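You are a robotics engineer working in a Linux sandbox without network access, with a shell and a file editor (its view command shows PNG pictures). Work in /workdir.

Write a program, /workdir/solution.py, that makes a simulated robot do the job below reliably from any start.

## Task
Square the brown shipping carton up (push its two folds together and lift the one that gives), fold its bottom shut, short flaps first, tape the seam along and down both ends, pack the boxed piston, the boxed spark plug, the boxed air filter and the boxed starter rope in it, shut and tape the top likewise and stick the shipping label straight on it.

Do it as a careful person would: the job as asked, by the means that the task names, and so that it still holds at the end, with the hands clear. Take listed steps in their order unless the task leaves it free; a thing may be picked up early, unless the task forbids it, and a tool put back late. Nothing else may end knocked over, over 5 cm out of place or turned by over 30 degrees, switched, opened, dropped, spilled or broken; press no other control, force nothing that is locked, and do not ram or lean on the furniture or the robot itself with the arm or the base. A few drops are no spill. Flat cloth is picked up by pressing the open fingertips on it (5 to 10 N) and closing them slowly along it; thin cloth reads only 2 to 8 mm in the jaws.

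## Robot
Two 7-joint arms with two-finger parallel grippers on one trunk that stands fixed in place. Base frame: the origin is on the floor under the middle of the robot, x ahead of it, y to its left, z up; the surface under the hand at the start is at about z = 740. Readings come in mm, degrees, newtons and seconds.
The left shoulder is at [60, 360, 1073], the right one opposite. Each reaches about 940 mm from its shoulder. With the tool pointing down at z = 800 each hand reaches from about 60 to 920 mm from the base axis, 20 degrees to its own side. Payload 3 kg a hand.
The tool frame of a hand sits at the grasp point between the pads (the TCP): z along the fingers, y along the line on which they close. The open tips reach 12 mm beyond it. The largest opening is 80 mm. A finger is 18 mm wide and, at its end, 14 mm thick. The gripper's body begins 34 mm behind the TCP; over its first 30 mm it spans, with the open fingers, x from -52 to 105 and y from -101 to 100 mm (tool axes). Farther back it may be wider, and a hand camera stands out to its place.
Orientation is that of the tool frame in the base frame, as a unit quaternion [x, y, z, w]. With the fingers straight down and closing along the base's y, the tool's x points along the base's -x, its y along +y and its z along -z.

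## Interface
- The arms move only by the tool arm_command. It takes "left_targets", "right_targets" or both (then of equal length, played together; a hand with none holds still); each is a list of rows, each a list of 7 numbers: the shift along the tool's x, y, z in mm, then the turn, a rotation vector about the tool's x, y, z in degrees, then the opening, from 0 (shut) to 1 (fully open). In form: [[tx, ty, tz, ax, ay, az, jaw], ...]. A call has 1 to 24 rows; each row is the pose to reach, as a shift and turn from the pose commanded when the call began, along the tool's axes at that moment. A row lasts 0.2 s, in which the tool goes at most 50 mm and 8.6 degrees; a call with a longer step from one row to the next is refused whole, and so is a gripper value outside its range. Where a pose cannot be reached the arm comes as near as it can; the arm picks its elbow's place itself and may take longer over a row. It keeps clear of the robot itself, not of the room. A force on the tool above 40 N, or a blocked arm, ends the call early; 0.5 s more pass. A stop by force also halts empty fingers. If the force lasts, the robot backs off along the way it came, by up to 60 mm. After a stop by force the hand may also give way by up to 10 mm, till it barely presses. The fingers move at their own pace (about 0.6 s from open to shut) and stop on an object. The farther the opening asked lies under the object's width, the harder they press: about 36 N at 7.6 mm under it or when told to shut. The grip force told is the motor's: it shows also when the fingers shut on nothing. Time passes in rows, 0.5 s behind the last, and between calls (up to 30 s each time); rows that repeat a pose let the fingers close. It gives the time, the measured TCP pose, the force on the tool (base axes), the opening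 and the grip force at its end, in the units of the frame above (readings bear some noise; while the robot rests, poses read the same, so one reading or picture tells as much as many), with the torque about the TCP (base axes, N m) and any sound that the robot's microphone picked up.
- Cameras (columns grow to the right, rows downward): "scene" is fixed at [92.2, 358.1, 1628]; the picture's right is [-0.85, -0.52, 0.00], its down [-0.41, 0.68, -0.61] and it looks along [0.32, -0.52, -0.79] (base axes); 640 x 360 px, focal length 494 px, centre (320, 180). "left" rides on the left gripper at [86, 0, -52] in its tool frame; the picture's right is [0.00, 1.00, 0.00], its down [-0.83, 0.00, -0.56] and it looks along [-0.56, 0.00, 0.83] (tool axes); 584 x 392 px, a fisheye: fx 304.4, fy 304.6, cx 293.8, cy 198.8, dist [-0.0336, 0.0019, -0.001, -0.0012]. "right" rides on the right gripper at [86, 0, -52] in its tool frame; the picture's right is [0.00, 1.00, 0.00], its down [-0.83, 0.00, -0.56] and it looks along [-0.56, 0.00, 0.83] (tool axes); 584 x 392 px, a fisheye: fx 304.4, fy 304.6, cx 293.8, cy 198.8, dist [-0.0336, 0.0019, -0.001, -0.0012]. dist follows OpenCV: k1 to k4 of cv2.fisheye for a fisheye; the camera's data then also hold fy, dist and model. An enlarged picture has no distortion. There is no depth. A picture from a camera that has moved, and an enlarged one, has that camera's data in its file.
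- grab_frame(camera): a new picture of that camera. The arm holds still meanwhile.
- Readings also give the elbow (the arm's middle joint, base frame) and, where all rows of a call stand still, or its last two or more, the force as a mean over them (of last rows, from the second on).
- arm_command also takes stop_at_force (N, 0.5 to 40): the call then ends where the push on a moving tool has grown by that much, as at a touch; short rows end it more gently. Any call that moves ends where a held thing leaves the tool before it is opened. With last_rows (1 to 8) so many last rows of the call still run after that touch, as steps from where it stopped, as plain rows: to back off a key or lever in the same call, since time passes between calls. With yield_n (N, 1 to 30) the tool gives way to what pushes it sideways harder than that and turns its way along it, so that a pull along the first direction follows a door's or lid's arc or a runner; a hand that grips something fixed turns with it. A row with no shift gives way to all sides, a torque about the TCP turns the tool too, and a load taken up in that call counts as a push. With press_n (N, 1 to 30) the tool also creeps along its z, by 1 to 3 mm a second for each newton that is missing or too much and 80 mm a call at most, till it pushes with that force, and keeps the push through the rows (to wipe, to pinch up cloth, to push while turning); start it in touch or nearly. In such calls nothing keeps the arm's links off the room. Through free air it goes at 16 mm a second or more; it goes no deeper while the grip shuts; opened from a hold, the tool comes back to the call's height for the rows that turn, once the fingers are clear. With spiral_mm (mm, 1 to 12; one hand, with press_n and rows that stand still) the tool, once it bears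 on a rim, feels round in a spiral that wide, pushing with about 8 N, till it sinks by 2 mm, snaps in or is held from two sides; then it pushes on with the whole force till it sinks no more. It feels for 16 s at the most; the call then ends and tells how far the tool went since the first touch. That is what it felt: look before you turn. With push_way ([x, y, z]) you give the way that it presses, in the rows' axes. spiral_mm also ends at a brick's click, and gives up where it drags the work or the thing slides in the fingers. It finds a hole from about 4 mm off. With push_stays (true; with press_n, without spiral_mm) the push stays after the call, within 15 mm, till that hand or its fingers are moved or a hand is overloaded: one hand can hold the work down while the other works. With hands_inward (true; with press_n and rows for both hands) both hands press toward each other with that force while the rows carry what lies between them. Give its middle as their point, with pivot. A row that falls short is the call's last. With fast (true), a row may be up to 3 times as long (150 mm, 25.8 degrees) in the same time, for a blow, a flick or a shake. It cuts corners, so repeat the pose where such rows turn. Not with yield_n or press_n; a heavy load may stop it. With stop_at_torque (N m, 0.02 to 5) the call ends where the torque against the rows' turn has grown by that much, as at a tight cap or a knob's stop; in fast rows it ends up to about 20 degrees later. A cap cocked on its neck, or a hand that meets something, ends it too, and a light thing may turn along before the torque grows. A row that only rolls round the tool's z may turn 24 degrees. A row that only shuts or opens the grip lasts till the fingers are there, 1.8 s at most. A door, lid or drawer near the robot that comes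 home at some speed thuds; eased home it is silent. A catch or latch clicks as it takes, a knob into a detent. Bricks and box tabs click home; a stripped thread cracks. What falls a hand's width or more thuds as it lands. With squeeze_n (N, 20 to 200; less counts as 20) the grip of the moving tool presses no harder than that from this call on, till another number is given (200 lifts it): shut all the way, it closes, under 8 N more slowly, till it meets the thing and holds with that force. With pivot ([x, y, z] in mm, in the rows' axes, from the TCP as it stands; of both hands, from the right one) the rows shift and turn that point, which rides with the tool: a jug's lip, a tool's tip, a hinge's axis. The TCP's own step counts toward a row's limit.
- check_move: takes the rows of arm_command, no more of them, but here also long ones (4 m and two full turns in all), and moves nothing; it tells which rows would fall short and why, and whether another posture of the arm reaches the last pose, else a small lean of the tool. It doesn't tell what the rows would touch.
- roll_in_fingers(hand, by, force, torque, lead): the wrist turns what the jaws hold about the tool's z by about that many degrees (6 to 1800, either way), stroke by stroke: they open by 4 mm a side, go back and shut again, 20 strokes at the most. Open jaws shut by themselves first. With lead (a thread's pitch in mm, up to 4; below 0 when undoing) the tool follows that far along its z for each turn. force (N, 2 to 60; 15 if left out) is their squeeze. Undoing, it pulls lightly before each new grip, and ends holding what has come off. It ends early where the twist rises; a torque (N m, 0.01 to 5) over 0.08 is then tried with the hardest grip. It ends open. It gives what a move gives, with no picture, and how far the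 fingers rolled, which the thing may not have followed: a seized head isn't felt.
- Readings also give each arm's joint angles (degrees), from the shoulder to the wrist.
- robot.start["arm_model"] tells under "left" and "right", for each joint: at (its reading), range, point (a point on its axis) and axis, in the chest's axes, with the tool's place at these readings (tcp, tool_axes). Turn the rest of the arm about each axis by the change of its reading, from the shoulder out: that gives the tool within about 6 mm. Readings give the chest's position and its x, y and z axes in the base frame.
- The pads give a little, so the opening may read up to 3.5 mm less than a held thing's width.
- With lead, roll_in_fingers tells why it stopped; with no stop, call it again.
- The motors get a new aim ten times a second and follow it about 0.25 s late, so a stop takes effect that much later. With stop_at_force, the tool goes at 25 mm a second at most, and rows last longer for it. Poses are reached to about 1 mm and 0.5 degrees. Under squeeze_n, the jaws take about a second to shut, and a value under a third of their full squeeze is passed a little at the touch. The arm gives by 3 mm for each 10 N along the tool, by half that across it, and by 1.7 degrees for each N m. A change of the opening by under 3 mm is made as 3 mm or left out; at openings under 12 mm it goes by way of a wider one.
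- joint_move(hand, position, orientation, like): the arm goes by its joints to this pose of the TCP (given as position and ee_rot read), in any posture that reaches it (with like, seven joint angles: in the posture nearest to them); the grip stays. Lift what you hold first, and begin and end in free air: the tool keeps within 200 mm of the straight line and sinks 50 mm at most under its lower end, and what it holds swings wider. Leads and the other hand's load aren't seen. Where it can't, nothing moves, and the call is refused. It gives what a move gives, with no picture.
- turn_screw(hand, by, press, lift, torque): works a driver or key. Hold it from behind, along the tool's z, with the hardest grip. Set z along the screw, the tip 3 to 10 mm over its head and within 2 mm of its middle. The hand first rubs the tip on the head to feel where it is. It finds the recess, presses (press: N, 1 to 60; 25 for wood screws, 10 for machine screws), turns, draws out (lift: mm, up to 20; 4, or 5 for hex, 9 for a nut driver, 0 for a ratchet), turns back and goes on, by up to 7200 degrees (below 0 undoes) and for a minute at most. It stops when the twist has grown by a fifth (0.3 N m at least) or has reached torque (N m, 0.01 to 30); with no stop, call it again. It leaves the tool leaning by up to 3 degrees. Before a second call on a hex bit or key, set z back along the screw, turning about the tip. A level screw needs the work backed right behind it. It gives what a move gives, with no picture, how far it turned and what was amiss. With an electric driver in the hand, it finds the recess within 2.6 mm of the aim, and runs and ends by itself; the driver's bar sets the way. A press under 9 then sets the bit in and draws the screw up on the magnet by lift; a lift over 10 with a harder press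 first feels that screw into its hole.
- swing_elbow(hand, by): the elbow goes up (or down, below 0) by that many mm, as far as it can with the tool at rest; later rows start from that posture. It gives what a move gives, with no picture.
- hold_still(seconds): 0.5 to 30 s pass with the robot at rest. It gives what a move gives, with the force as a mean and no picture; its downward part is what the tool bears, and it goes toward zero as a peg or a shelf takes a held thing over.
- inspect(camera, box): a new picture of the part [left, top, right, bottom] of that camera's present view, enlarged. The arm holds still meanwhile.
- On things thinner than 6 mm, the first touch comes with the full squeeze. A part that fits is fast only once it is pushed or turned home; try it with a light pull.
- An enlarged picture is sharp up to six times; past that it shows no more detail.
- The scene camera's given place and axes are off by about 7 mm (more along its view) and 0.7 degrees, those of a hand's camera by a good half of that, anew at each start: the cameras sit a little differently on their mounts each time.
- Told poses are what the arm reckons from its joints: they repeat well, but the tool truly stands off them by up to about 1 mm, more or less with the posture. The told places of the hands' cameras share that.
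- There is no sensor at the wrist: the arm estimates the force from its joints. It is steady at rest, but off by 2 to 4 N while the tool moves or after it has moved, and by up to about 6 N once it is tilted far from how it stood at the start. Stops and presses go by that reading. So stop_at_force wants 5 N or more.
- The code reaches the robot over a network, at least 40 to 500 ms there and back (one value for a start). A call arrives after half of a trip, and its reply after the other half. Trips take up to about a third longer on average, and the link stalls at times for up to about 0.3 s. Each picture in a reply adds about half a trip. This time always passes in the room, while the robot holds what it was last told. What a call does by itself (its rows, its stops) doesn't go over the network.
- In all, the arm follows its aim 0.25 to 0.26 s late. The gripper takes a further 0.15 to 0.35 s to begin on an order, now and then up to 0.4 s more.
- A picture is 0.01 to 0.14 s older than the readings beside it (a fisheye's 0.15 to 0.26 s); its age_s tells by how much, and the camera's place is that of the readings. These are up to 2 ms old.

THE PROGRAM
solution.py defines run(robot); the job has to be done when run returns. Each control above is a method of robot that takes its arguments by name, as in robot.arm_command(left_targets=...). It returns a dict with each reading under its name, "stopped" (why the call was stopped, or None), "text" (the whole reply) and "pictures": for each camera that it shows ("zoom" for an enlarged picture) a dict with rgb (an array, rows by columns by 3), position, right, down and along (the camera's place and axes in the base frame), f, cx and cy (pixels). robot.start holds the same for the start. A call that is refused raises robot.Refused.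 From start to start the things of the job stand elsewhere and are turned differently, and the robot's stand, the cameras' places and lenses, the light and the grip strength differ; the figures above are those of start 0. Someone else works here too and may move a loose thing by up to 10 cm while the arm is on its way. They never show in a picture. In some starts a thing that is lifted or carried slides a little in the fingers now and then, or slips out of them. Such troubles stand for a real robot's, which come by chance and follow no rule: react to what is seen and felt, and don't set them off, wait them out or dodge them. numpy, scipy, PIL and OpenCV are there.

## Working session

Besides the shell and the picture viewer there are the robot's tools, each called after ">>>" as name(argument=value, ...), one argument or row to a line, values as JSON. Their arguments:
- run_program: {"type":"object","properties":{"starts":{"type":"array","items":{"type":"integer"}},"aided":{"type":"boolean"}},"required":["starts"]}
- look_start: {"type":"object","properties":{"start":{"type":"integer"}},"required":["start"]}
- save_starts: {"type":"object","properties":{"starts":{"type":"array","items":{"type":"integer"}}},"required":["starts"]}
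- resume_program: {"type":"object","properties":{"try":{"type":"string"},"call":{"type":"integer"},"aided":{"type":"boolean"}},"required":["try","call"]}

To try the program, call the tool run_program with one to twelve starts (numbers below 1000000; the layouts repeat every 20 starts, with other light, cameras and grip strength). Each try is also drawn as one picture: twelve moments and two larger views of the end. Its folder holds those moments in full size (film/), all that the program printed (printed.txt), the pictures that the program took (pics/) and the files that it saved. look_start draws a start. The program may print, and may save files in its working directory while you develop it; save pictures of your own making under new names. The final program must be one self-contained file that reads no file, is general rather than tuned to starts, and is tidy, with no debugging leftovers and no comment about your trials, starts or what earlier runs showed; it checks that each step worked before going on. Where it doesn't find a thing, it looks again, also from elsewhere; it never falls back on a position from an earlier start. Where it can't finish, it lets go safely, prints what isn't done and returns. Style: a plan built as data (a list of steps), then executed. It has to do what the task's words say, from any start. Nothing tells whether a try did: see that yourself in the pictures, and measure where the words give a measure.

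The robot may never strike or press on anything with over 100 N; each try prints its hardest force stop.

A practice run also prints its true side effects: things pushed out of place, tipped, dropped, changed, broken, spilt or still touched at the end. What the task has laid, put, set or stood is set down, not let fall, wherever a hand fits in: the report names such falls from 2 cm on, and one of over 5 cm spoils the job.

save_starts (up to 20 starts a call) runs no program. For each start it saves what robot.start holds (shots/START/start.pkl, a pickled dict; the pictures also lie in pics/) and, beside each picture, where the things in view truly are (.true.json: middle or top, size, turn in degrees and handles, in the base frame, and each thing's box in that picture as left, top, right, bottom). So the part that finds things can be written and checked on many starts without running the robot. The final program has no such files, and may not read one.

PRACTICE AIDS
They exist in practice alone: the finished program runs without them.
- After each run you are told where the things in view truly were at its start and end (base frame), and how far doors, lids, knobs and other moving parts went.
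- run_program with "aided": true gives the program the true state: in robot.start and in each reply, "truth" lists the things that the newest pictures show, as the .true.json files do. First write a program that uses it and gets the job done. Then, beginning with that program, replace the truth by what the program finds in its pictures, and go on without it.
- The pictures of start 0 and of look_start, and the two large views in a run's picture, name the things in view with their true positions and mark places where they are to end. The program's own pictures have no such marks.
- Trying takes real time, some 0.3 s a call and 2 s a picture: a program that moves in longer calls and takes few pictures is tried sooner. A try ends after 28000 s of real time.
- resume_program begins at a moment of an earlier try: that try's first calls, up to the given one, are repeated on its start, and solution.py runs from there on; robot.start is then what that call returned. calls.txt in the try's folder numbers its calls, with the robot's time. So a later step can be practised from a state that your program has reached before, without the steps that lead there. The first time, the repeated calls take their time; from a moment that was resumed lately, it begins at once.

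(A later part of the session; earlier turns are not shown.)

```bash
cd /workdir; cat src/skills.py | sed -n 400,760p; cat src/plan.py
```

```text
        hands.shift('right', 40 * along + 30 * Z, speed=15)
        self.withdraw('right')

    def check_square(self):
        require(abs(self.see_carton(find_tube).skew) < 20, 'the carton does not stay square')

    # ------------------------------------------------------------ carrying the carton

    def transport(self, clasp, stages):
        """Clasps the carton by its end walls, carries it through the stages (middle, yaw, roll, hands' tilt) and lets go."""
        hands = self.hands
        pairs = [clasp.poses(*stage) for stage in stages]
        wide, free = clasp.poses(*stages[0], -36), clasp.poses(*stages[-1], -36)
        self.approach([wide, *pairs, free])
        hands.both(wide, speed=15)
        unloaded = hands.force('left') - hands.force('right')
        hands.both(pairs[0], speed=4)
        require((unloaded - hands.force('left') + hands.force('right')) @ heading(stages[0][1]) > 10, 'the carton is not between the hands')
        try:
            hands.both(*pairs[1:-1], speed=14, spin=5)
        except Trouble:
            hands.both([hands.aim[side].at(TABLE + 35) for side in SIDES], touch=8)
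            raise
        self.carton = Carton(*stages[-1][:2])
        hands.both(pairs[-1], speed=4)
        hands.both(free, speed=6)
        self.withdraw(*SIDES)

    def stand_up(self):
        """Stands the tube on its top flaps at the berth."""
        self.choose_berth()
        tube, goal, yaw = self.see_carton(find_tube), level(self.berth.c, ON_FLAPS), self.berth.yaw
        self.transport(STANDING_UP, [(tube.c + lift * Z, tube.yaw, 0, 45) for lift in (0, 70)] + [
            (goal + lift * Z, yaw, roll, tilt) for lift, roll, tilt in ((55, 25, 55), (55, 60, 70), (35, 90, 82), (10, 90, 82), (-1, 90, 82))])

    def turn_upright(self):
        """Rolls the carton over, onto its taped bottom."""
        self.choose_berth()
        carton, goal, yaw = self.see_carton(find_shut_carton, ON_FLAPS), self.berth.c, self.berth.yaw
        if gapes(self.eyes.views['right'], carton):
            self.carton = Carton(level(carton.c, UPRIGHT), carton.yaw)
            return
        self.transport(TURNING_OVER, [(carton.c + lift * Z, carton.yaw, 0, 47) for lift in (0, 40)]
                       + [(level(goal, ON_FLAPS + 55), yaw, roll, 55 + roll / 3) for roll in range(0, 181, 30)]
                       + [(goal + lift * Z, yaw, 180, 118) for lift in (10, -1)])

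    def berthed(self, finder, z):
        """The carton as it is seen, after it has been carried back if it had strayed from its berth."""
        carton, goal = self.see_carton(finder, z), self.berth._replace(c=level(self.berth.c, z))
        if np.linalg.norm(carton.c - goal.c) > 35 or abs(wrap(carton.yaw - goal.yaw)) > 9:
            self.transport(SHIFTING, [(at.c + lift * Z, at.yaw, 0, 43) for at, lift in ((carton, 0), (carton, 15), (goal, 15), (goal, 8), (goal, -1))])
            self.carton = goal._replace(flaps=carton.flaps)
        return self.see_carton(finder, z)

    def check_standing(self, z):
        require(abs(self.carton.c[2] - z) < 5, 'the carton has not been turned')
        carton = self.see_carton(find_carton, z)
        require(gapes(self.eyes.views['right'], carton), 'the carton is not open at the top')

    # ------------------------------------------------------------ flaps

    def tip_flap(self, flap, angle, final):
        """Sets the shut fingertips on the edge of a flap that stands at this angle, and leads it inward along its arc."""
        hands, on_edge = self.hands, flap.on_edge
        hands.go('right', on_edge(angle, 25), speed=35)
        hands.trim('right')
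        hands.go('right', on_edge(angle, 5), speed=8)
        require(hands.go('right', on_edge(angle, -7), touch=5) or angle > 10, 'the fingers missed the edge of a flap')
        felt = np.clip(hands.aim['right'].p[2] - on_edge(angle).p[2], -3, 3)
        hands.go('right', *[on_edge(at, felt + lift) for at, lift in ((0, -4), (5, -5), (10, -5), (20, -3.5), (30, -1)) if at >= angle], speed=5)
        hands.go('right', *[on_edge(at) for at in np.linspace(40, final, 5)], speed=8)
        hands.go('right', *[on_edge(at, 5) for at in (70, 55, 40)], on_edge(40, 45), speed=18)

    def crease_flap(self, flap):
        """Leads a half folded short flap into the carton and pinches it against its wall, so that it springs back to level."""
        hands, first, opened = self.hands, flap.leading(35, off=8), flap.pinched(56).by(-4 * flap.inward)
        hands.go('right', first.at(hands.aim['right'].p[2]), first, speed=20)
        hands.go('right', *[flap.leading(angle) for angle in (45, 60, 75, 85, 95, 110, 125)], flap.leading(138, 50), speed=7, loose=True)
        hands.go('right', *[flap.pinched(jaw) for jaw in (40, 40, 30, 30, 23, 23, 23)], speed=6, loose=True)
        hands.go('right', *[opened] * 3, opened.by(45 * Z), speed=12, loose=True)
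        hands.shift('right', 110 * Z, speed=30)

    def fold(self, z, index):
        carton = self.berthed(find_carton, z)
        flap, angle = Flap.of(carton, index), (*carton.flaps, 0)[index]
        self.carton = carton._replace(flaps=(*carton.flaps[:index], 60))
        first, last = flap.on_edge(angle) if angle < 30 else flap.leading(35), flap.pinched(40) if index < 2 else flap.on_edge(90)
        self.hands.ready('right', [first.at(HIGH), first, flap.on_edge(80), last, last.at(HIGH)])
        if angle < 30:
            self.tip_flap(flap, angle, 80 if index < 2 else 91)
        if index < 2:
            self.crease_flap(flap)
        self.lift('right')

    def check_folded(self, z, index):
        angle = (*self.see_carton(find_carton, z).flaps, 0)[index]
        require(angle > (70 if index < 2 else 30), f'the flap stands at {angle:.0f} degrees')

    # ------------------------------------------------------------ packing

    def see_boxes(self, name):
        """Looks at this box and its neighbours; returns what is around it."""
        self.see(name, 'left', partial(find_box, name))
        for other in BOXES.keys() & self.things.keys() - {name}:
            self.things[other] = find_box(other, [self.eyes.views['left']], self.things[other], 20) or self.things[other]
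        return [*self.clutter(but=name), self.carton.box]

    def draw_clear(self, name, obstacles):
        """Drags a box under the shut fingertips to where the hand has room to take it."""
        hands, box = self.hands, self.things[name]

        def merit(way):
            goal = box._replace(c=box.c + way)
            free = min(clearance(obstacles, box.points() + k * way) for k in (.3, .6, 1))
            best = max((grip.merit for grip in grips(goal, obstacles)), default=-9)
            return best - max(0, 8 - free, self.edge + 60 - goal.c[0]) - np.linalg.norm(way) / 25

        way = max((length * heading(yaw) for length in (25, 45, 70) for yaw in range(0, 360, 30)), key=merit)
        tops = [Pose(box.c + (box.size[2] / 2 + TIP) * Z, tool_axes(-Z, heading(yaw)), 0) for yaw in range(90, 271, 15)]
        top = max(tops, key=lambda pose: min(20, *(clearance(obstacles, hand_points(pose.by(k * way))) for k in (0, 1))))
        hands.ready('left', [*way_down(top), top.by(way)])
        hands.go('left', top.by(120 * Z), top.by(20 * Z), speed=30)
        require(hands.go('left', top.by(-8 * Z), touch=6), f'the fingers missed the {name}')
        self.things[name] = box._replace(c=box.c + way)
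        hands.shift('left', way - 2 * Z, speed=5)
        hands.shift('left', 25 * Z, speed=8)
        self.lift('left')

    def best_grip(self, name, obstacles, final):
        """The grip on a box with most room around the hand, most ease for the arm and least turning to the final pose."""
        options = [grip._replace(merit=grip.merit - grip.pose.gap(final)[1] / 200) for grip in grips(self.things[name], obstacles)]
        require(options, 'there is no room for the hand')
        best = Grip(-np.inf, None, 0, 0)
        for grip in sorted(options, key=lambda grip: -grip.merit):
            if grip.merit > best.merit:
                ease = self.hands.arms['left'].best_posture(way_down(grip.pose), self.hands.joints('left'))[1]
                best = max(best, grip._replace(merit=grip.merit - max(0, 8 - ease)), key=lambda grip: grip.merit)
        return best

    def pack(self, name):
        """Sets a box on the lower of two stacks in the carton's middle, where the short flaps pass them."""
        hands, carton = self.hands, self.berthed(find_carton, UPRIGHT)
        obstacles = self.see_boxes(name)
        if not any(grips(self.things[name], obstacles)):
            self.draw_clear(name, obstacles)
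            obstacles = self.see_boxes(name)
        side = min(self.stacks, key=self.stacks.get)
        floor = Pose(level(carton.c + 28 * side * carton.across, TABLE + BOARD + self.stacks[side]), tool_axes(-Z, -side * carton.across), 0)
        _, grip, width, hang = self.best_grip(name, obstacles, floor)
        way, place = way_down(grip), floor.by(hang * Z)
        hands.ready('left', way)
        self.grasp('left', way, name, partial(find_box, name), width)
        hands.ready('left', [place.at(CARRY), place])
        hands.go('left', place.by(175 * Z), speed=20)
        hands.trim('left')
        hands.go('left', place.by(110 * Z), speed=8)
        hands.go('left', place.by(35 * Z), speed=12)
        hands.go('left', place.at(max(place.p[2] - 3, TABLE + 35)), touch=6)
        require(abs(hands.pose('left').jaw - width) < 6, f'the {name} is no longer in the hand')
        hands.set_jaw('left', width + 18)
        self.release('left')
        self.stacks[side] += self.things.pop(name).size[2]
        hands.shift('left', 30 * Z, speed=8)
        hands.go('left', hands.aim['left'].at(CARRY), speed=20)
        self.lift('left')

    def check_packed(self, name):
        """Sees the box in the carton, unless the hand has felt it come to rest there."""
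        carton = self.see_carton(find_carton, UPRIGHT)
        require(name not in self.things or shows_inside(self.eyes.views['right'], carton, name), f'the {name} is not in the carton')
        self.things.pop(name, None)

    # ------------------------------------------------------------ taping

    def room_for_hand(self, *poses):
        return all(clearance([self.carton.box, self.things['leaflet']], hand_points(pose)) > 5 for pose in poses)

    def take_gun(self, gun, route):
        """Takes the gun in a posture from which the arm can go on along the route."""
        hands, way = self.hands, gun_way(gun)
        require(self.room_for_hand(way[-1]), 'there is no room to take the tape gun')
        postures = hands.arms['right'].best_posture(route, hands.joints('right'))[0]
        require(postures is not None, 'the tape gun cannot be brought there')
        hands.ready('right', [*way, *way[::-1]], like=postures[0])
        self.grasp('right', way, 'tape gun', find_gun, HANDLE_WIDTH)
        hands.arms['right'].load = [(a @ GUN_GRIP, b @ GUN_GRIP, radius, n) for a, b, radius, n in GUN_RODS]

    def tip_gun(self, gun, home):
        """Pushes a gun that stands on its edge over onto a side, away from the table's rim."""
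        hands, aside = self.hands, heading(gun.yaw + 90)
        aside *= np.sign((home.c - gun.c) @ aside + 60)
        first, last = (Pose(level(gun.c + k * aside, TABLE + 95 + TIP), tool_axes(-Z, -X), 0) for k in (-65, 30))
        require(self.room_for_hand(first, last), 'there is no room to tip the tape gun over')
        hands.ready('right', [first._replace(p=at_ease('right', first.p, HIGH)), first.by(100 * Z), first, last, last.by(100 * Z)])
        hands.go('right', first.by(100 * Z), first, speed=25)
        hands.go('right', last, speed=5)
        self.things['tape gun'] = home._replace(c=level(gun.c + 50 * aside - 73 * heading(gun.yaw), home.c[2]), yaw=gun.yaw)
        self.withdraw('right')

    def return_gun(self):
        """Brings a gun that has slipped out of the hand back to its place; if it is not right side up, it is first turned aside."""
        for _ in range(3 if 'tape gun' in self.lost else 0):
            gun, home = self.see('tape gun', 'right', find_gun), self.lost['tape gun']
            if gun.lean == 90:
                self.tip_gun(gun, home)
                continue
            goal = home._replace(c=vec(self.edge + 150, -600, home.c[2]), yaw=0) if gun.lean else home
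            way = laying_over(goal.c) if gun.lean else gun_way(goal)
            self.take_gun(gun, way)
            self.held['right'] = 'tape gun', way
            self.put_back('right')
            self.things['tape gun'] = goal
            if not gun.lean:
                del self.lost['tape gun']
                break

    def check_gun_back(self):
        require('tape gun' not in self.lost, 'the tape gun is not in its place')

    def hold_shut(self, carton, route):
        """Brings the gun to the seam's first end and presses the long flaps down with the left hand."""
        hands, near = self.hands, -carton.across
        postures = hands.ready('right', route)
        hands.go('right', *route[1:3], speed=20)
        above, flat, aside = straddling(carton, 36, 18), straddling(carton, 90), beside_seam(carton, 0)
        hands.ready('left', [above.by(200 * near + 60 * Z), above, flat, flat, aside, aside], postures[[2, 2, 2, 4, 4, 5]])
        hands.go('left', above, speed=30)
        hands.trim('left')
        hands.go('left', *[straddling(carton, angle, -3 * sum(angle > rest for rest in carton.flaps[2:]))         # the arm gives under each flap
                           for angle in (*np.arange(36, 63, 1.5), *range(63, 91, 3))], speed=4.5)
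        require(hands.pose('left').p[2] - flat.p[2] < 10, 'the long flaps are jammed')
        hands.go('left', flat.by(-14 * Z), speed=2)
        require(-11 < hands.pose('left').p[2] - flat.p[2] < 4, 'the long flaps are not held flat')

    def bear(self, pose, normal, force, unloaded):
        """Eases the roller onto a face till it bears on it with this force; returns the shift that took."""
        hands, arm = self.hands, pose.R @ GUN_GRIP.T @ ROLLER / 1000
        compliance, weights = .25 + 18 * np.sum(np.cross(arm, normal) ** 2), vec(1, 18)[:, None]
        wrenches = np.array([(weights * [axis, np.cross(arm, axis)]).ravel() for axis in np.eye(3)]).T
        shift = 0
        for _ in range(12):
            hands.go('right', pose.by(-shift * normal), speed=3)
            missing = force - normal @ np.linalg.lstsq(wrenches, (weights * (hands.wrench('right') - unloaded)).ravel())[0]
            if abs(missing) < force / 5:
                return -shift * normal
            shift += np.clip(missing * compliance, -3, 3)
        raise Trouble('the roller does not meet the carton')

    def roll_tape(self, carton):
        """Rolls the tape up the first end, along the seam and down the other end, and cuts it.

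        On the first end the long gun prises the grip open, which bears short presses better than a steady push.
        """
        hands, roller, along = self.hands, partial(rolling, carton), carton.along
        hands.go('right', roller(-155, -LEG), speed=10)
        hands.trim('right')
        off = self.bear(roller(-142, -LEG), -along, 3, hands.wrench('right'))
        hands.heard.clear()
        presses = [(depth, height) for height in np.linspace(-LEG, -5, 5) for depth in (-143, -131)]
        hands.go('right', *[roller(*at).by(off) for at in (*presses, (-131, 12), (-129, 19))], speed=6)
        require(hands.hears('rip'), 'the tape does not take on the carton')
        hands.go('right', roller(-114, 19), speed=4)
        off = self.bear(roller(-110, 13), Z, 9, hands.wrench('right')) + 4 * Z
        hands.go('right', roller(-100, 9).by(off), speed=4)
        require(hands.pose('right').jaw < HANDLE_WIDTH + 3, 'the roller is caught')
        hands.go('left', straddling(carton, 90, 25), beside_seam(carton, 25), beside_seam(carton, 6), speed=15, spin=6)
        hands.go('left', beside_seam(carton, -14), speed=2)
        hands.go('right', roller(-40, 9, 10).by(off), roller(112, 9, 10).by(off), speed=8)
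        hands.go('right', *[roller(112, 9 - lean / 40, lean).by(off) for lean in (25, 40, 52, 63)], speed=8, spin=2.5)
        hands.go('right', *[roller(*at, 63).by(off) for at in ((124, 7), (134, 5), (143, -1), (147, -19), (143, -19))], speed=4)
        hands.trim('right')
        unloaded = hands.wrench('right')
        off = self.bear(roller(139, -19, 63), along, 6, unloaded)
        off += self.bear(roller(139, -34, 63).by(off), along, 6, unloaded)
        hands.go('right', roller(139, -LEG, 63).by(off), speed=4)
        hands.heard.clear()
        for lean in (50, 44, 41, 38, 35, 32):
            hands.go('right', roller(128 + max(12, 26 * cos(lean) - 11 * sin(lean)), -LEG, lean).by(off), speed=3, spin=2)
            if hands.hears('snap'):
                break
        hands.go('right', roller(165, -LEG, lean), speed=5)
        hands.go('right', roller(200, 60, 25), speed=15)

    def tape(self, z):
        self.return_gun()
        carton = self.berthed(find_folded_carton, z)
        gun, route = self.see('tape gun', 'right', find_gun), gun_route(carton)
        require(not gun.lean, 'the tape gun lies upturned')
        self.take_gun(gun, route)
        self.hold_shut(carton, route)
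        self.roll_tape(carton)
        self.withdraw('left')
        self.park('left')
        self.put_back('right')

    def check_taped(self, z):
        """Sees that the flaps stay shut, and that the tape runs along the seam and down both ends."""
        carton = self.see_carton(find_shut_carton, z)
        seam = taped_share(self.eyes.views['right'], carton.top - 110 * carton.along, 220 * carton.along, carton.across)
        require(seam > .8, 'the seam is not taped')
        for side, k in (('right', 1), ('left', -1)):
            end = carton.top + k * (LENGTH / 2 + BOARD) * carton.along
            self.park(SIDES[side == 'left'])
            view = self.eyes.look(side, at_ease(side, end + k * 250 * carton.along, HIGH + 20), end)
            require(taped_share(view, end - 10 * Z, -28 * Z, carton.across) > .6, f'the tape does not run down the {side} end')

    # ------------------------------------------------------------ label

    def lay_label(self):
        """Peels the label off its feeder and lays it on the near long flap, far end first."""
        hands, carton = self.hands, self.berthed(find_shut_carton, UPRIGHT)
        label = self.see('label', 'left', find_label)
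        (above, before, pinch), lay = label_way(label), partial(laying, carton)
        swivel = heading(label.yaw + (carton.yaw - 90 - label.yaw) % 360 / 2)        # the wrist has to go the long way round
        carried = shut([above, above._replace(p=at_ease('left', above.p, CARRY)),
                        Pose(at_ease('left', (label.c + carton.c) / 2, CARRY), tool_axes(-Z, swivel), 0), lay(47, 35, 90)])
        hands.ready('left', [above, before, pinch, *carried, lay(47, 35), lay(0, 58), lay(0, 58, 120)])
        hands.go('left', before.by(40 * Z), speed=25)
        hands.trim('left')
        hands.go('left', before, pinch, speed=8)
        hands.set_jaw('left', 0, 6)
        hands.go('left', before.opened(0).by(50 * Z), speed=4, loose=True)
        hands.go('left', *carried, speed=20, spin=5, loose=True)
        hands.go('left', lay(47, 35, 10), speed=10, loose=True)
        hands.trim('left')
        hands.go('left', lay(47, 35, -1), lay(35, 41), lay(25, 47), lay(12, 54), lay(0, 58, 2.5), speed=4, loose=True)
        hands.set_jaw('left', 16)
        hands.go('left', lay(0, 58, 2.5, 16, 30), speed=3, loose=True)
        hands.go('left', lay(0, 58, 120, 16, 30), speed=20)
        self.withdraw('left')

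    def label_on_carton(self):
        carton = self.see_carton(find_shut_carton, UPRIGHT)
        label = find_label([self.eyes.views['right']], Thing(carton.top + LABEL_OFFSET * carton.across, carton.yaw + 90, LABEL), 35)
        require(label, 'the label is not on the carton')
        return label

    def press_label(self):
        hands, label = self.hands, self.label_on_carton()
        spots = [Pose(label.c + off * label.axes[:, 1] + TIP * Z, tool_axes(-Z, self.carton.along), 24) for off in (-38, 0, 38)]
        hands.ready('right', [spots[0].at(HIGH), *spots])
        for spot in spots:
            hands.go('right', spot.by(12 * Z), speed=30)
            require(hands.go('right', spot.by(-12 * Z), touch=10), 'the fingers do not meet the label')
            hands.go('right', *[hands.aim['right']] * 3, spot.by(12 * Z), speed=8)
        self.lift('right')

    def check_label(self):
        slant = wrap(self.label_on_carton().yaw - self.carton.yaw - 90)
        require(abs(slant) < 6, f'the label is {abs(slant):.0f} degrees askew')

    def clear_hands(self):
        for side in SIDES:
            self.park(side)

    def check_clear(self):
        require(all(self.hands.pose(side).p[2] > HIGH - 20 for side in SIDES), 'a hand is not clear')


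# ---------------------------------------------------------------- the plan

Step = namedtuple('Step', 'name action check vital', defaults=[True])
ATTEMPTS = 4


def shutting(end, z):
    flaps = ('first short', 'second short', 'first long', 'second long')
    return [*[Step(f'fold the {flap} {end} flap', partial(Job.fold, z=z, index=index), partial(Job.check_folded, z=z, index=index))
              for index, flap in enumerate(flaps)],
            Step(f'tape the {end}', partial(Job.tape, z=z), partial(Job.check_taped, z=z)),
            Step('have the tape gun back in its place', Job.return_gun, Job.check_gun_back, vital=False)]


PLAN = [
    Step('find the things', Job.survey, Job.check_found),
    Step('square the carton up', Job.square_up, Job.check_square),
    Step('stand the carton bottom up', Job.stand_up, partial(Job.check_standing, z=ON_FLAPS)),
    *shutting('bottom', ON_FLAPS),
    Step('turn the carton upright', Job.turn_upright, partial(Job.check_standing, z=UPRIGHT)),
    *[Step(f'pack the {name}', partial(Job.pack, name=name), partial(Job.check_packed, name=name)) for name in BOXES],
    *shutting('top', UPRIGHT),
    Step('lay the label on', Job.lay_label, Job.label_on_carton),
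    Step('press the label down', Job.press_label, Job.check_label),
    Step('clear the hands', Job.clear_hands, Job.check_clear),
]


def succeeds(job, name, deed):
    try:
        deed(job)
    except (Trouble, job.hands.robot.Refused) as trouble:
        print(f'Trying to {name}: {trouble}.')
        job.let_go()
        return False
    return True


def carry_out(job, step):
    """Tries the step till its check passes."""
    for _ in range(ATTEMPTS):
        succeeds(job, step.name, step.action)
        if job.held:
            break
        if succeeds(job, step.name, step.check):
            return True
    return False


def run(robot):
    job, undone = Job(robot), []
    for step in PLAN:
        if job.held or any(earlier.vital for earlier in undone) or not carry_out(job, step):
            undone.append(step)
    print('Not done: ' + '; '.join(step.name for step in undone) + '.' if undone else 'The carton is packed, taped and labelled.')
```

```bash
cd /workdir; cat src/core.py
```

```text
"""Erects a shipping carton, packs it, tapes it shut and labels it. Lengths in mm, angles in degrees."""
from collections import namedtuple
from copy import copy
from functools import partial
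from itertools import combinations, product, zip_longest

import cv2
import numpy as np
from scipy.optimize import differential_evolution, least_squares
from scipy.spatial.distance import cdist
from scipy.spatial.transform import Rotation

# ---------------------------------------------------------------- geometry

X, Y, Z = np.eye(3)
SIDES = ('left', 'right')
TABLE = 740.0
TIP, TIP_X, TIP_Y = 12.4, 8.7, 13.5     # a fingertip's reach past the TCP, half width and thickness


class Trouble(Exception):
    """Something did not go as planned."""


def require(condition, complaint):
    if not condition:
        raise Trouble(complaint)


def vec(*values):
    return np.array(values, float)


def unit(v):
    return v / np.linalg.norm(v)


def sin(angle):
    return np.sin(np.radians(angle))


def cos(angle):
    return np.cos(np.radians(angle))


def heading(yaw):
    return vec(cos(yaw), sin(yaw), 0)


def yaw_of(v):
    return np.degrees(np.arctan2(v[1], v[0]))


def wrap(angle, period=360):
    return (angle + period / 2) % period - period / 2


def level(p, z):
    return vec(p[0], p[1], z)


def turn(axis, angle):
    return Rotation.from_rotvec(unit(axis) * np.radians(angle)).as_matrix()


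def tool_axes(along, camera):
    """Orientation with the fingers along one direction and the camera's side toward another."""
    z = unit(along)
    x = unit(camera - z * (camera @ z))
    return np.column_stack([x, np.cross(z, x), z])


class Pose(namedtuple('Pose', 'p R jaw')):
    """Place, orientation and opening of a hand."""

    def by(self, shift):
        return self._replace(p=self.p + shift)

    def at(self, z):
        return self._replace(p=level(self.p, z))

    def opened(self, jaw):
        return self._replace(jaw=jaw)

    def gap(self, other):
        return np.linalg.norm(other.p - self.p), np.degrees(Rotation.from_matrix(self.R.T @ other.R).magnitude())

    def toward(self, other, steps):
        twist = Rotation.from_matrix(self.R.T @ other.R).as_rotvec()
        return [Pose(self.p + k * (other.p - self.p), self.R @ Rotation.from_rotvec(k * twist).as_matrix(), other.jaw)
                for k in np.arange(1, steps + 1) / steps]


class Thing(namedtuple('Thing', 'c yaw size lean', defaults=[0])):
    """A box: its middle, the heading of its length, its size, and how far it leans about that length."""

    @property
    def axes(self):
        return turn(Z, self.yaw) @ turn(X, self.lean)

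    def part(self, offset, size):
        return Thing(self.c + self.axes @ offset, self.yaw, size)

    def points(self):
        return self.c + grid(*[(-side / 2, side / 2, int(side / 25 + 2)) for side in self.size]) @ self.axes.T

    def distances(self, points):
        """How far the points are from the box, below 0 for those inside."""
        beyond = abs((points - self.c) @ self.axes) - self.size / 2
        return np.linalg.norm(np.maximum(beyond, 0), axis=-1) + np.minimum(beyond.max(-1), 0)


def clearance(things, points):
    return min(thing.distances(points).min() for thing in things)


def grid(*spans):
    return np.stack(np.meshgrid(*[np.linspace(*span) for span in spans]), -1).reshape(-1, len(spans))


def hand_points(pose):
    """Points on the parts of a hand that come near things: fingers, body, the block and the camera."""
    fingers = [grid((-TIP_X, TIP_X, 3), (k * pose.jaw / 2, k * (pose.jaw / 2 + TIP_Y), 2), (-30, TIP, 4)) for k in (-1, 1)]
    parts = [grid((-20, 20, 3), (-100, 100, 21), (-100, -35, 3)), grid((-52, -28, 2), (-16, 16, 3), (-82, -46, 2)),
             grid((78, 100, 2), (-13, 13, 2), (-48, -48, 1)), grid((115, 115, 1), (-13, 13, 2), (-90, -64, 2))]
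    return pose.p + np.vstack(fingers + parts) @ pose.R.T


def steps_between(a, b, mm, degrees):
    length, angle = a.gap(b)
    return int(np.ceil(max(1, length / mm, angle / degrees)))


def on_wall(point, normal, back, tilt, jaw):
    """Both fingertips set edge-on against a wall, the hand coming from `back` and leaning off the wall by tilt.

    Past 90 degrees the tips rock over onto their other edge.
    """
    R = tool_axes(-back * cos(tilt) - normal * sin(tilt), normal * cos(tilt) - back * sin(tilt))
    rocked = 2 * TIP_X * (tilt > 90)
    return Pose(point - rocked * back - R @ vec(rocked - TIP_X, 0, TIP), R, jaw)


# ---------------------------------------------------------------- the things of the job

LENGTH, WIDTH, WALL, FLAP, BOARD = 240.0, 170.0, 102.0, 85.0, 3.5       # the carton, between its hinges
ON_FLAPS, UPRIGHT = TABLE + FLAP + WALL / 2, TABLE + 1 + WALL / 2       # heights of its walls' middle
BOXES = {'piston': (vec(52, 52, 56), 353, .08), 'spark plug': (vec(86, 26, 26), 281, .25),      # size, hue, least strength of that hue
         'air filter': (vec(80, 54, 34), 135, .12), 'starter rope': (vec(75, 50, 30), 214, .08)}
LABEL, FEEDER, LEAFLET = vec(76, 114, 0), vec(120, 118, 75), vec(420, 4, 296)
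HUB, ROLLER, HANDLE_WIDTH = vec(73, 28.5, 0), vec(177, -32, 0), 21.0      # of the tape gun, from the place where it is gripped


class Carton(namedtuple('Carton', 'c yaw skew flaps', defaults=[0, ()])):
    """The middle of the carton's walls, the heading of its length (toward the right hand), how far it is out of square,
    and the angles of those upper flaps that have been folded: right short, left short, near long, far long."""

    @property
    def along(self):
        return heading(self.yaw)

    @property
    def across(self):
        return heading(self.yaw + 90)

    @property
    def top(self):
        return self.c + (WALL / 2 + BOARD) * Z

    @property
    def box(self):
        """The room that it takes with its flaps standing."""
        return Thing(level(self.c, TABLE + (WALL + FLAP) / 2), self.yaw, vec(LENGTH + 2 * BOARD, WIDTH + 2 * BOARD, WALL + FLAP))

    def outward(self, point):
        """The way off the end wall for a point beyond it, else nothing."""
        along = (point - self.c) @ self.along
        return self.along * np.sign(along) * (abs(along) > LENGTH / 2)


# ---------------------------------------------------------------- arms

HIGH = 1130.0                           # a hand at this height clears all that is on the table
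LEFT_BOUND = 520.0                      # the room's wall may stand this near
SHOULDER = {'left': vec(60, 360, 1073), 'right': vec(60, -360, 1073)}
PARKED = {'left': Pose(vec(430, 300, HIGH), tool_axes(-Z, -X), 80), 'right': Pose(vec(430, -520, HIGH), tool_axes(-Z, -X), 80)}
HAND_RODS = [(vec(0, 0, -245), vec(0, 0, -125), 50, 3), (vec(0, -72, -68), vec(0, 72, -68), 34, 4), (vec(-40, 0, -64), vec(96, 0, -64), 24, 3)]


def at_ease(side, point, z):
    """The nearest point at this height that the arm reaches with ease."""
    reach = level(point - SHOULDER[side], 0)
    return level(SHOULDER[side] + unit(reach) * np.clip(np.linalg.norm(reach), 380, 570 - .6 * max(0, z - 1150)), z)


class Arm:
    """Kinematics of one arm for many postures at once; foretells how it follows a path."""

    def __init__(self, start, side):
        model, chest = start['arm_model'][side], vec(*start['chest position'])
        self.at = vec(*model['at'])
        self.low, self.high = np.array(model['range'], float).T
        self.points = np.array(model['point']) + chest
        self.axes = np.array([unit(vec(*axis)) for axis in model['axis']])
        self.tcp, self.R = vec(*model['tcp']) + chest, np.array(model['tool_axes']).T
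        self.forearm = (self.points[4] - self.points[3]) @ self.axes[4]
        self.load = []                  # rods (from, to, radius, balls) of what the hand carries, in its frame
        self.obstacles = []             # tall things on the table

    def forward(self, Q):
        R, shift, points, axes = np.tile(np.eye(3), (len(Q), 1, 1)), 0, [], []
        for i in range(7):
            points.append(R @ self.points[i] + shift)
            axes.append(R @ self.axes[i])
            R = R @ Rotation.from_rotvec(np.radians(Q[:, i:i + 1] - self.at[i]) * self.axes[i]).as_matrix()
            shift = points[-1] - R @ self.points[i]
        return R @ self.tcp + shift, R @ self.R, np.stack(points, 1), np.stack(axes, 1)

    def pose(self, posture):
        p, R, *_ = self.forward(posture[None])
        return Pose(p[0], R[0], 0)

    def step(self, Q, pose, damping=1e-5):
        p, R, points, axes = self.forward(Q)
        error = np.c_[(pose.p - p) / 1000, Rotation.from_matrix(pose.R @ R.transpose(0, 2, 1)).as_rotvec()]
        J = np.concatenate([np.cross(axes, p[:, None] - points) / 1000, axes], 2)
        change = np.degrees(J @ np.linalg.solve(J.transpose(0, 2, 1) @ J + damping * np.eye(6), error[..., None]))[..., 0]
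        size = abs(change).max(1)
        return Q + change * np.minimum(1, 25 / (size + 1e-9))[:, None], size

    def balls(self, Q):
        """The links and the load as balls: (posture, ball, [x, y, z, radius])."""
        p, R, points, axes = self.forward(Q)
        rods = [(points[:, 1], points[:, 2], 68, 5), (points[:, 3] - 40 * axes[:, 3], points[:, 3] + 40 * axes[:, 3], 60, 2),
                (points[:, 4] - self.forearm * axes[:, 4], points[:, 4], 60, 7),
                (points[:, 4] - 45 * axes[:, 5], points[:, 4] + 45 * axes[:, 5], 55, 2)]
        rods += [(p + R @ a, p + R @ b, radius, n) for a, b, radius, n in HAND_RODS + self.load]
        return np.stack([np.c_[a + k * (b - a), np.full(len(Q), radius)] for a, b, radius, n in rods for k in np.linspace(0, 1, n)], 1)

    def room(self, balls):
        """Margin to the room's wall and the obstacles."""
        centres, radii = balls[..., :3], balls[..., 3]
        return np.min([LEFT_BOUND - centres[..., 1] - radii] + [thing.distances(centres) - radii + 16 for thing in self.obstacles], (0, 2)) / 2

    def comfort(self, Q, other):
        """Margin to joint ends, a tight elbow, wrist singularity, table, mast, room and the other arm's balls."""
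        balls = self.balls(Q)
        centres, radii = balls[..., :3], balls[0, :, 3]
        elbow, wrist = centres[:, 5:7].mean(1), centres[:, 14:16]
        folded = self.high[3] + 11 * np.minimum(0, sin(Q[:, 4])) * abs(sin(Q[:, 2]))
        margins = [np.minimum(Q - self.low, self.high - Q).min(1), 1.5 * (folded - Q[:, 3]), Q[:, 5] - 3, (elbow[:, 2] - 1020) / 4,
                   (wrist[..., 2].min(1) - 820) / 2, (np.hypot(centres[..., 0], centres[..., 1]) - radii - 60).min(1) / 3, self.room(balls)]
        if other is not None:
            apart = cdist(centres.reshape(-1, 3), other[:, :3]).reshape(len(Q), len(radii), -1) - radii[:, None] - other[:, 3]
            margins.append(apart.min((1, 2)) / 2)
        return np.min(margins, 0)

    def follow(self, Q, path, others):
        """Postures at the path's poses, with the least and the mean comfort on the way."""
        trace, margins = [Q], [self.comfort(Q, others[0])]
        for a, b, before, after in zip(path, path[1:], others, others[1:]):
            n = steps_between(a, b, 25, 6)
            for k, pose in enumerate(a.toward(b, n), 1):
                Q, size = self.step(Q, pose)
                Q, rest = self.step(Q, pose)
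                other = None if before is None or after is None else before + (after - before) * k / n
                margins.append(np.min([self.comfort(Q, other), 45 - 1.2 * size, 40 - 10 * rest], 0))
            trace.append(Q)
        return np.stack(trace, 1), np.min(margins, 0), np.mean(margins, 0)

    def best_posture(self, path, now, others=None, like=None):
        """The best way to follow the path, as postures at its poses, and the least comfort on it."""
        Q = np.random.default_rng(0).uniform([-70, -20, -70, 70, -130, 10, -190], [70, 50, 70, 160, 130, 150, 100], (120, 7))
        if like is not None:
            Q[::2, :3] += like[:3]
        for i in range(30):
            Q, size = self.step(Q, path[0], 1e-2 if i < 15 else 1e-5)
            Q = np.clip(Q, self.low, self.high)
        Q = Q[size < .1]
        if not len(Q):
            return None, -99
        traces, least, mean = self.follow(Q, path, others or [None] * len(path))
        least = np.min([least] + [self.room(self.balls(now + k * (Q - now))) for k in (.2, .4, .6, .8)], 0)
        far = abs(Q[:, 2]) + abs(Q - now).max(1) if like is None else 2 * abs(Q - like).sum(1)
        best = np.argmax(np.minimum(least, 22) + .05 * mean - .015 * far)
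        return traces[best], least[best]


class Hands:
    """Moves the hands along poses given in the base frame."""

    def __init__(self, robot):
        self.robot, self.reply, self.heard = robot, robot.start, []
        self.arms = {side: Arm(robot.start, side) for side in SIDES}
        self.aim = {side: self.pose(side) for side in SIDES}

    def pose(self, side):
        R = Rotation.from_quat(self.reply[side + '_ee_rot']).as_matrix()
        return Pose(vec(*self.reply[side + '_position']), R, self.reply[side + '_gripper_width'])

    def force(self, side):
        return vec(*self.reply[side + '_wrist_force'])

    def wrench(self, side):
        return np.array([self.reply[side + '_wrist_force'], self.reply[side + '_torque']])

    def joints(self, side):
        return vec(*self.reply[side + '_joint angles'])

    def hears(self, sound):
        return any(sound in line for line in self.heard)

    def adopt(self, side):
        self.aim[side] = self.pose(side).opened(self.aim[side].jaw)

    def trim(self, *sides):
        """In free air: takes up the small drift between where the hands were sent and where they are."""
        for side in sides:
            self.aim[side] = self.aim[side]._replace(p=self.pose(side).p)

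    def move(self, speed=45, spin=8, touch=None, loose=False, **paths):
        """Plays the hands' paths together, at most `speed` mm and `spin` degrees a row.

        With `touch` (N) the move ends at a contact and tells so. With `loose` it goes on where
        something leaves the fingers. Any other stop is Trouble.
        """
        sides = list(paths)
        rows, last = [], [self.aim[side] for side in sides]
        for poses in zip(*paths.values()):
            n = max(steps_between(a, b, speed, spin) for a, b in zip(last, poses))
            rows += zip(*(a.toward(b, n) for a, b in zip(last, poses)))
            last = poses
        while rows:
            starts = [self.aim[side] for side in sides]
            n = next((i for i, row in enumerate(rows[:24]) if any(a.gap(b)[1] > 150 for a, b in zip(starts, row))), 24)
            call, rows = rows[:n], rows[n:]
            args = {'stop_at_force': touch} if touch else {}
            for side, start, poses in zip(sides, starts, zip(*call)):
                args[side + '_targets'] = [np.r_[start.R.T @ (q.p - start.p), Rotation.from_matrix(start.R.T @ q.R).as_rotvec(degrees=True),
                                                 np.clip(q.jaw / 80, 0, 1)].tolist() for q in poses]
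                self.aim[side] = poses[-1]
            self.reply = self.robot.arm_command(**args)
            self.heard += [line for line in self.reply['text'].splitlines() if 'heard' in line]
            why = self.reply['stopped'] or ('out of reach' if 'out of reach' in self.reply['text'] else None)
            if why:
                for side in sides:
                    self.adopt(side)
                if touch and 'as much as was asked' in why:
                    return True
                if not (loose and 'left the tool' in why):
                    raise Trouble(why)
                rest = [call[-1]] + rows
                return self.move(speed, spin, touch, loose, **dict(zip(sides, zip(*rest))))
        return False

    def go(self, side, *path, **options):
        return self.move(**{side: path}, **options)

    def both(self, *pairs, **options):
        return self.move(**dict(zip(SIDES, zip(*pairs))), **options)

    def shift(self, side, by, **options):
        return self.go(side, self.aim[side].by(by), **options)

    def set_jaw(self, side, jaw, rows=4):
        self.go(side, *[self.aim[side].opened(jaw)] * rows, loose=True)

    def swing(self, side, pose, posture):
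        """Goes to the pose by the joints; tells whether the arm found a way."""
        try:
            self.reply = self.robot.joint_move(hand=side, position=pose.p.tolist(), like=posture.tolist(),
                                               orientation=Rotation.from_matrix(pose.R).as_quat().tolist())
        except self.robot.Refused:
            return False
        self.aim[side] = pose.opened(self.aim[side].jaw)
        if self.reply['stopped']:
            self.adopt(side)
            raise Trouble(self.reply['stopped'])
        return True

    def detour(self, side, path, postures, others):
        """Reaches the first of the postures where the arm finds no way by itself: along its joints' line, or by way of its parking place."""
        arm, start, now = self.arms[side], self.aim[side], self.joints(side)
        vias = [arm.pose(now + k * (postures[0] - now)) for k in (.25, .5, .75)]
        vias = [via.at(max(via.p[2], min(start.p[2], path[0].p[2]))).opened(start.jaw) for via in vias]
        traces, least, _ = arm.follow(now[None], [start, *vias, *path], others[:1] * 3 + others)
        if least[0] > 3:
            self.go(side, *vias, speed=30)
            return traces[0, 4:]
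        require(self.swing(side, PARKED[side].at(max(HIGH, path[0].p[2])), arm.at) and self.swing(side, path[0], postures[0]),
                f'the {side} arm finds no way there')
        return postures

    def ready(self, side, path, partner=None, like=None):
        """Brings a raised hand to the path's first pose, in a posture from which the arm can follow the rest.

        `partner` gives the other arm's postures along the path, if that moves too; `like` is a posture to keep near.
        Returns this arm's postures along the path.
        """
        other = SIDES[side == 'left']
        arm, now = self.arms[side], self.joints(side)
        standing = self.arms[other].balls(self.joints(other)[None])[0]
        others = [standing] * len(path) if partner is None else list(self.arms[other].balls(partner))
        traces, least, _ = arm.follow(now[None], [self.aim[side], *path], [standing, *others])
        trace, direct = traces[0, 1:], least[0]
        if direct < 14 or like is not None:
            better, margin = arm.best_posture(path, now, others, now if arm.load else like)
            if max(direct, margin) < 0:
                raise Trouble(f'the {side} arm has no posture for this')
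            if margin > (direct + 3 if like is None else 3):
                if self.swing(side, path[0], better[0]):
                    trace = better
                elif direct < 3:
                    trace = self.detour(side, path, better, [standing, *others])
        if abs(self.aim[side].jaw - path[0].jaw) > 1 or max(self.aim[side].gap(path[0])) > 2:
            self.go(side, path[0])
        return trace
```

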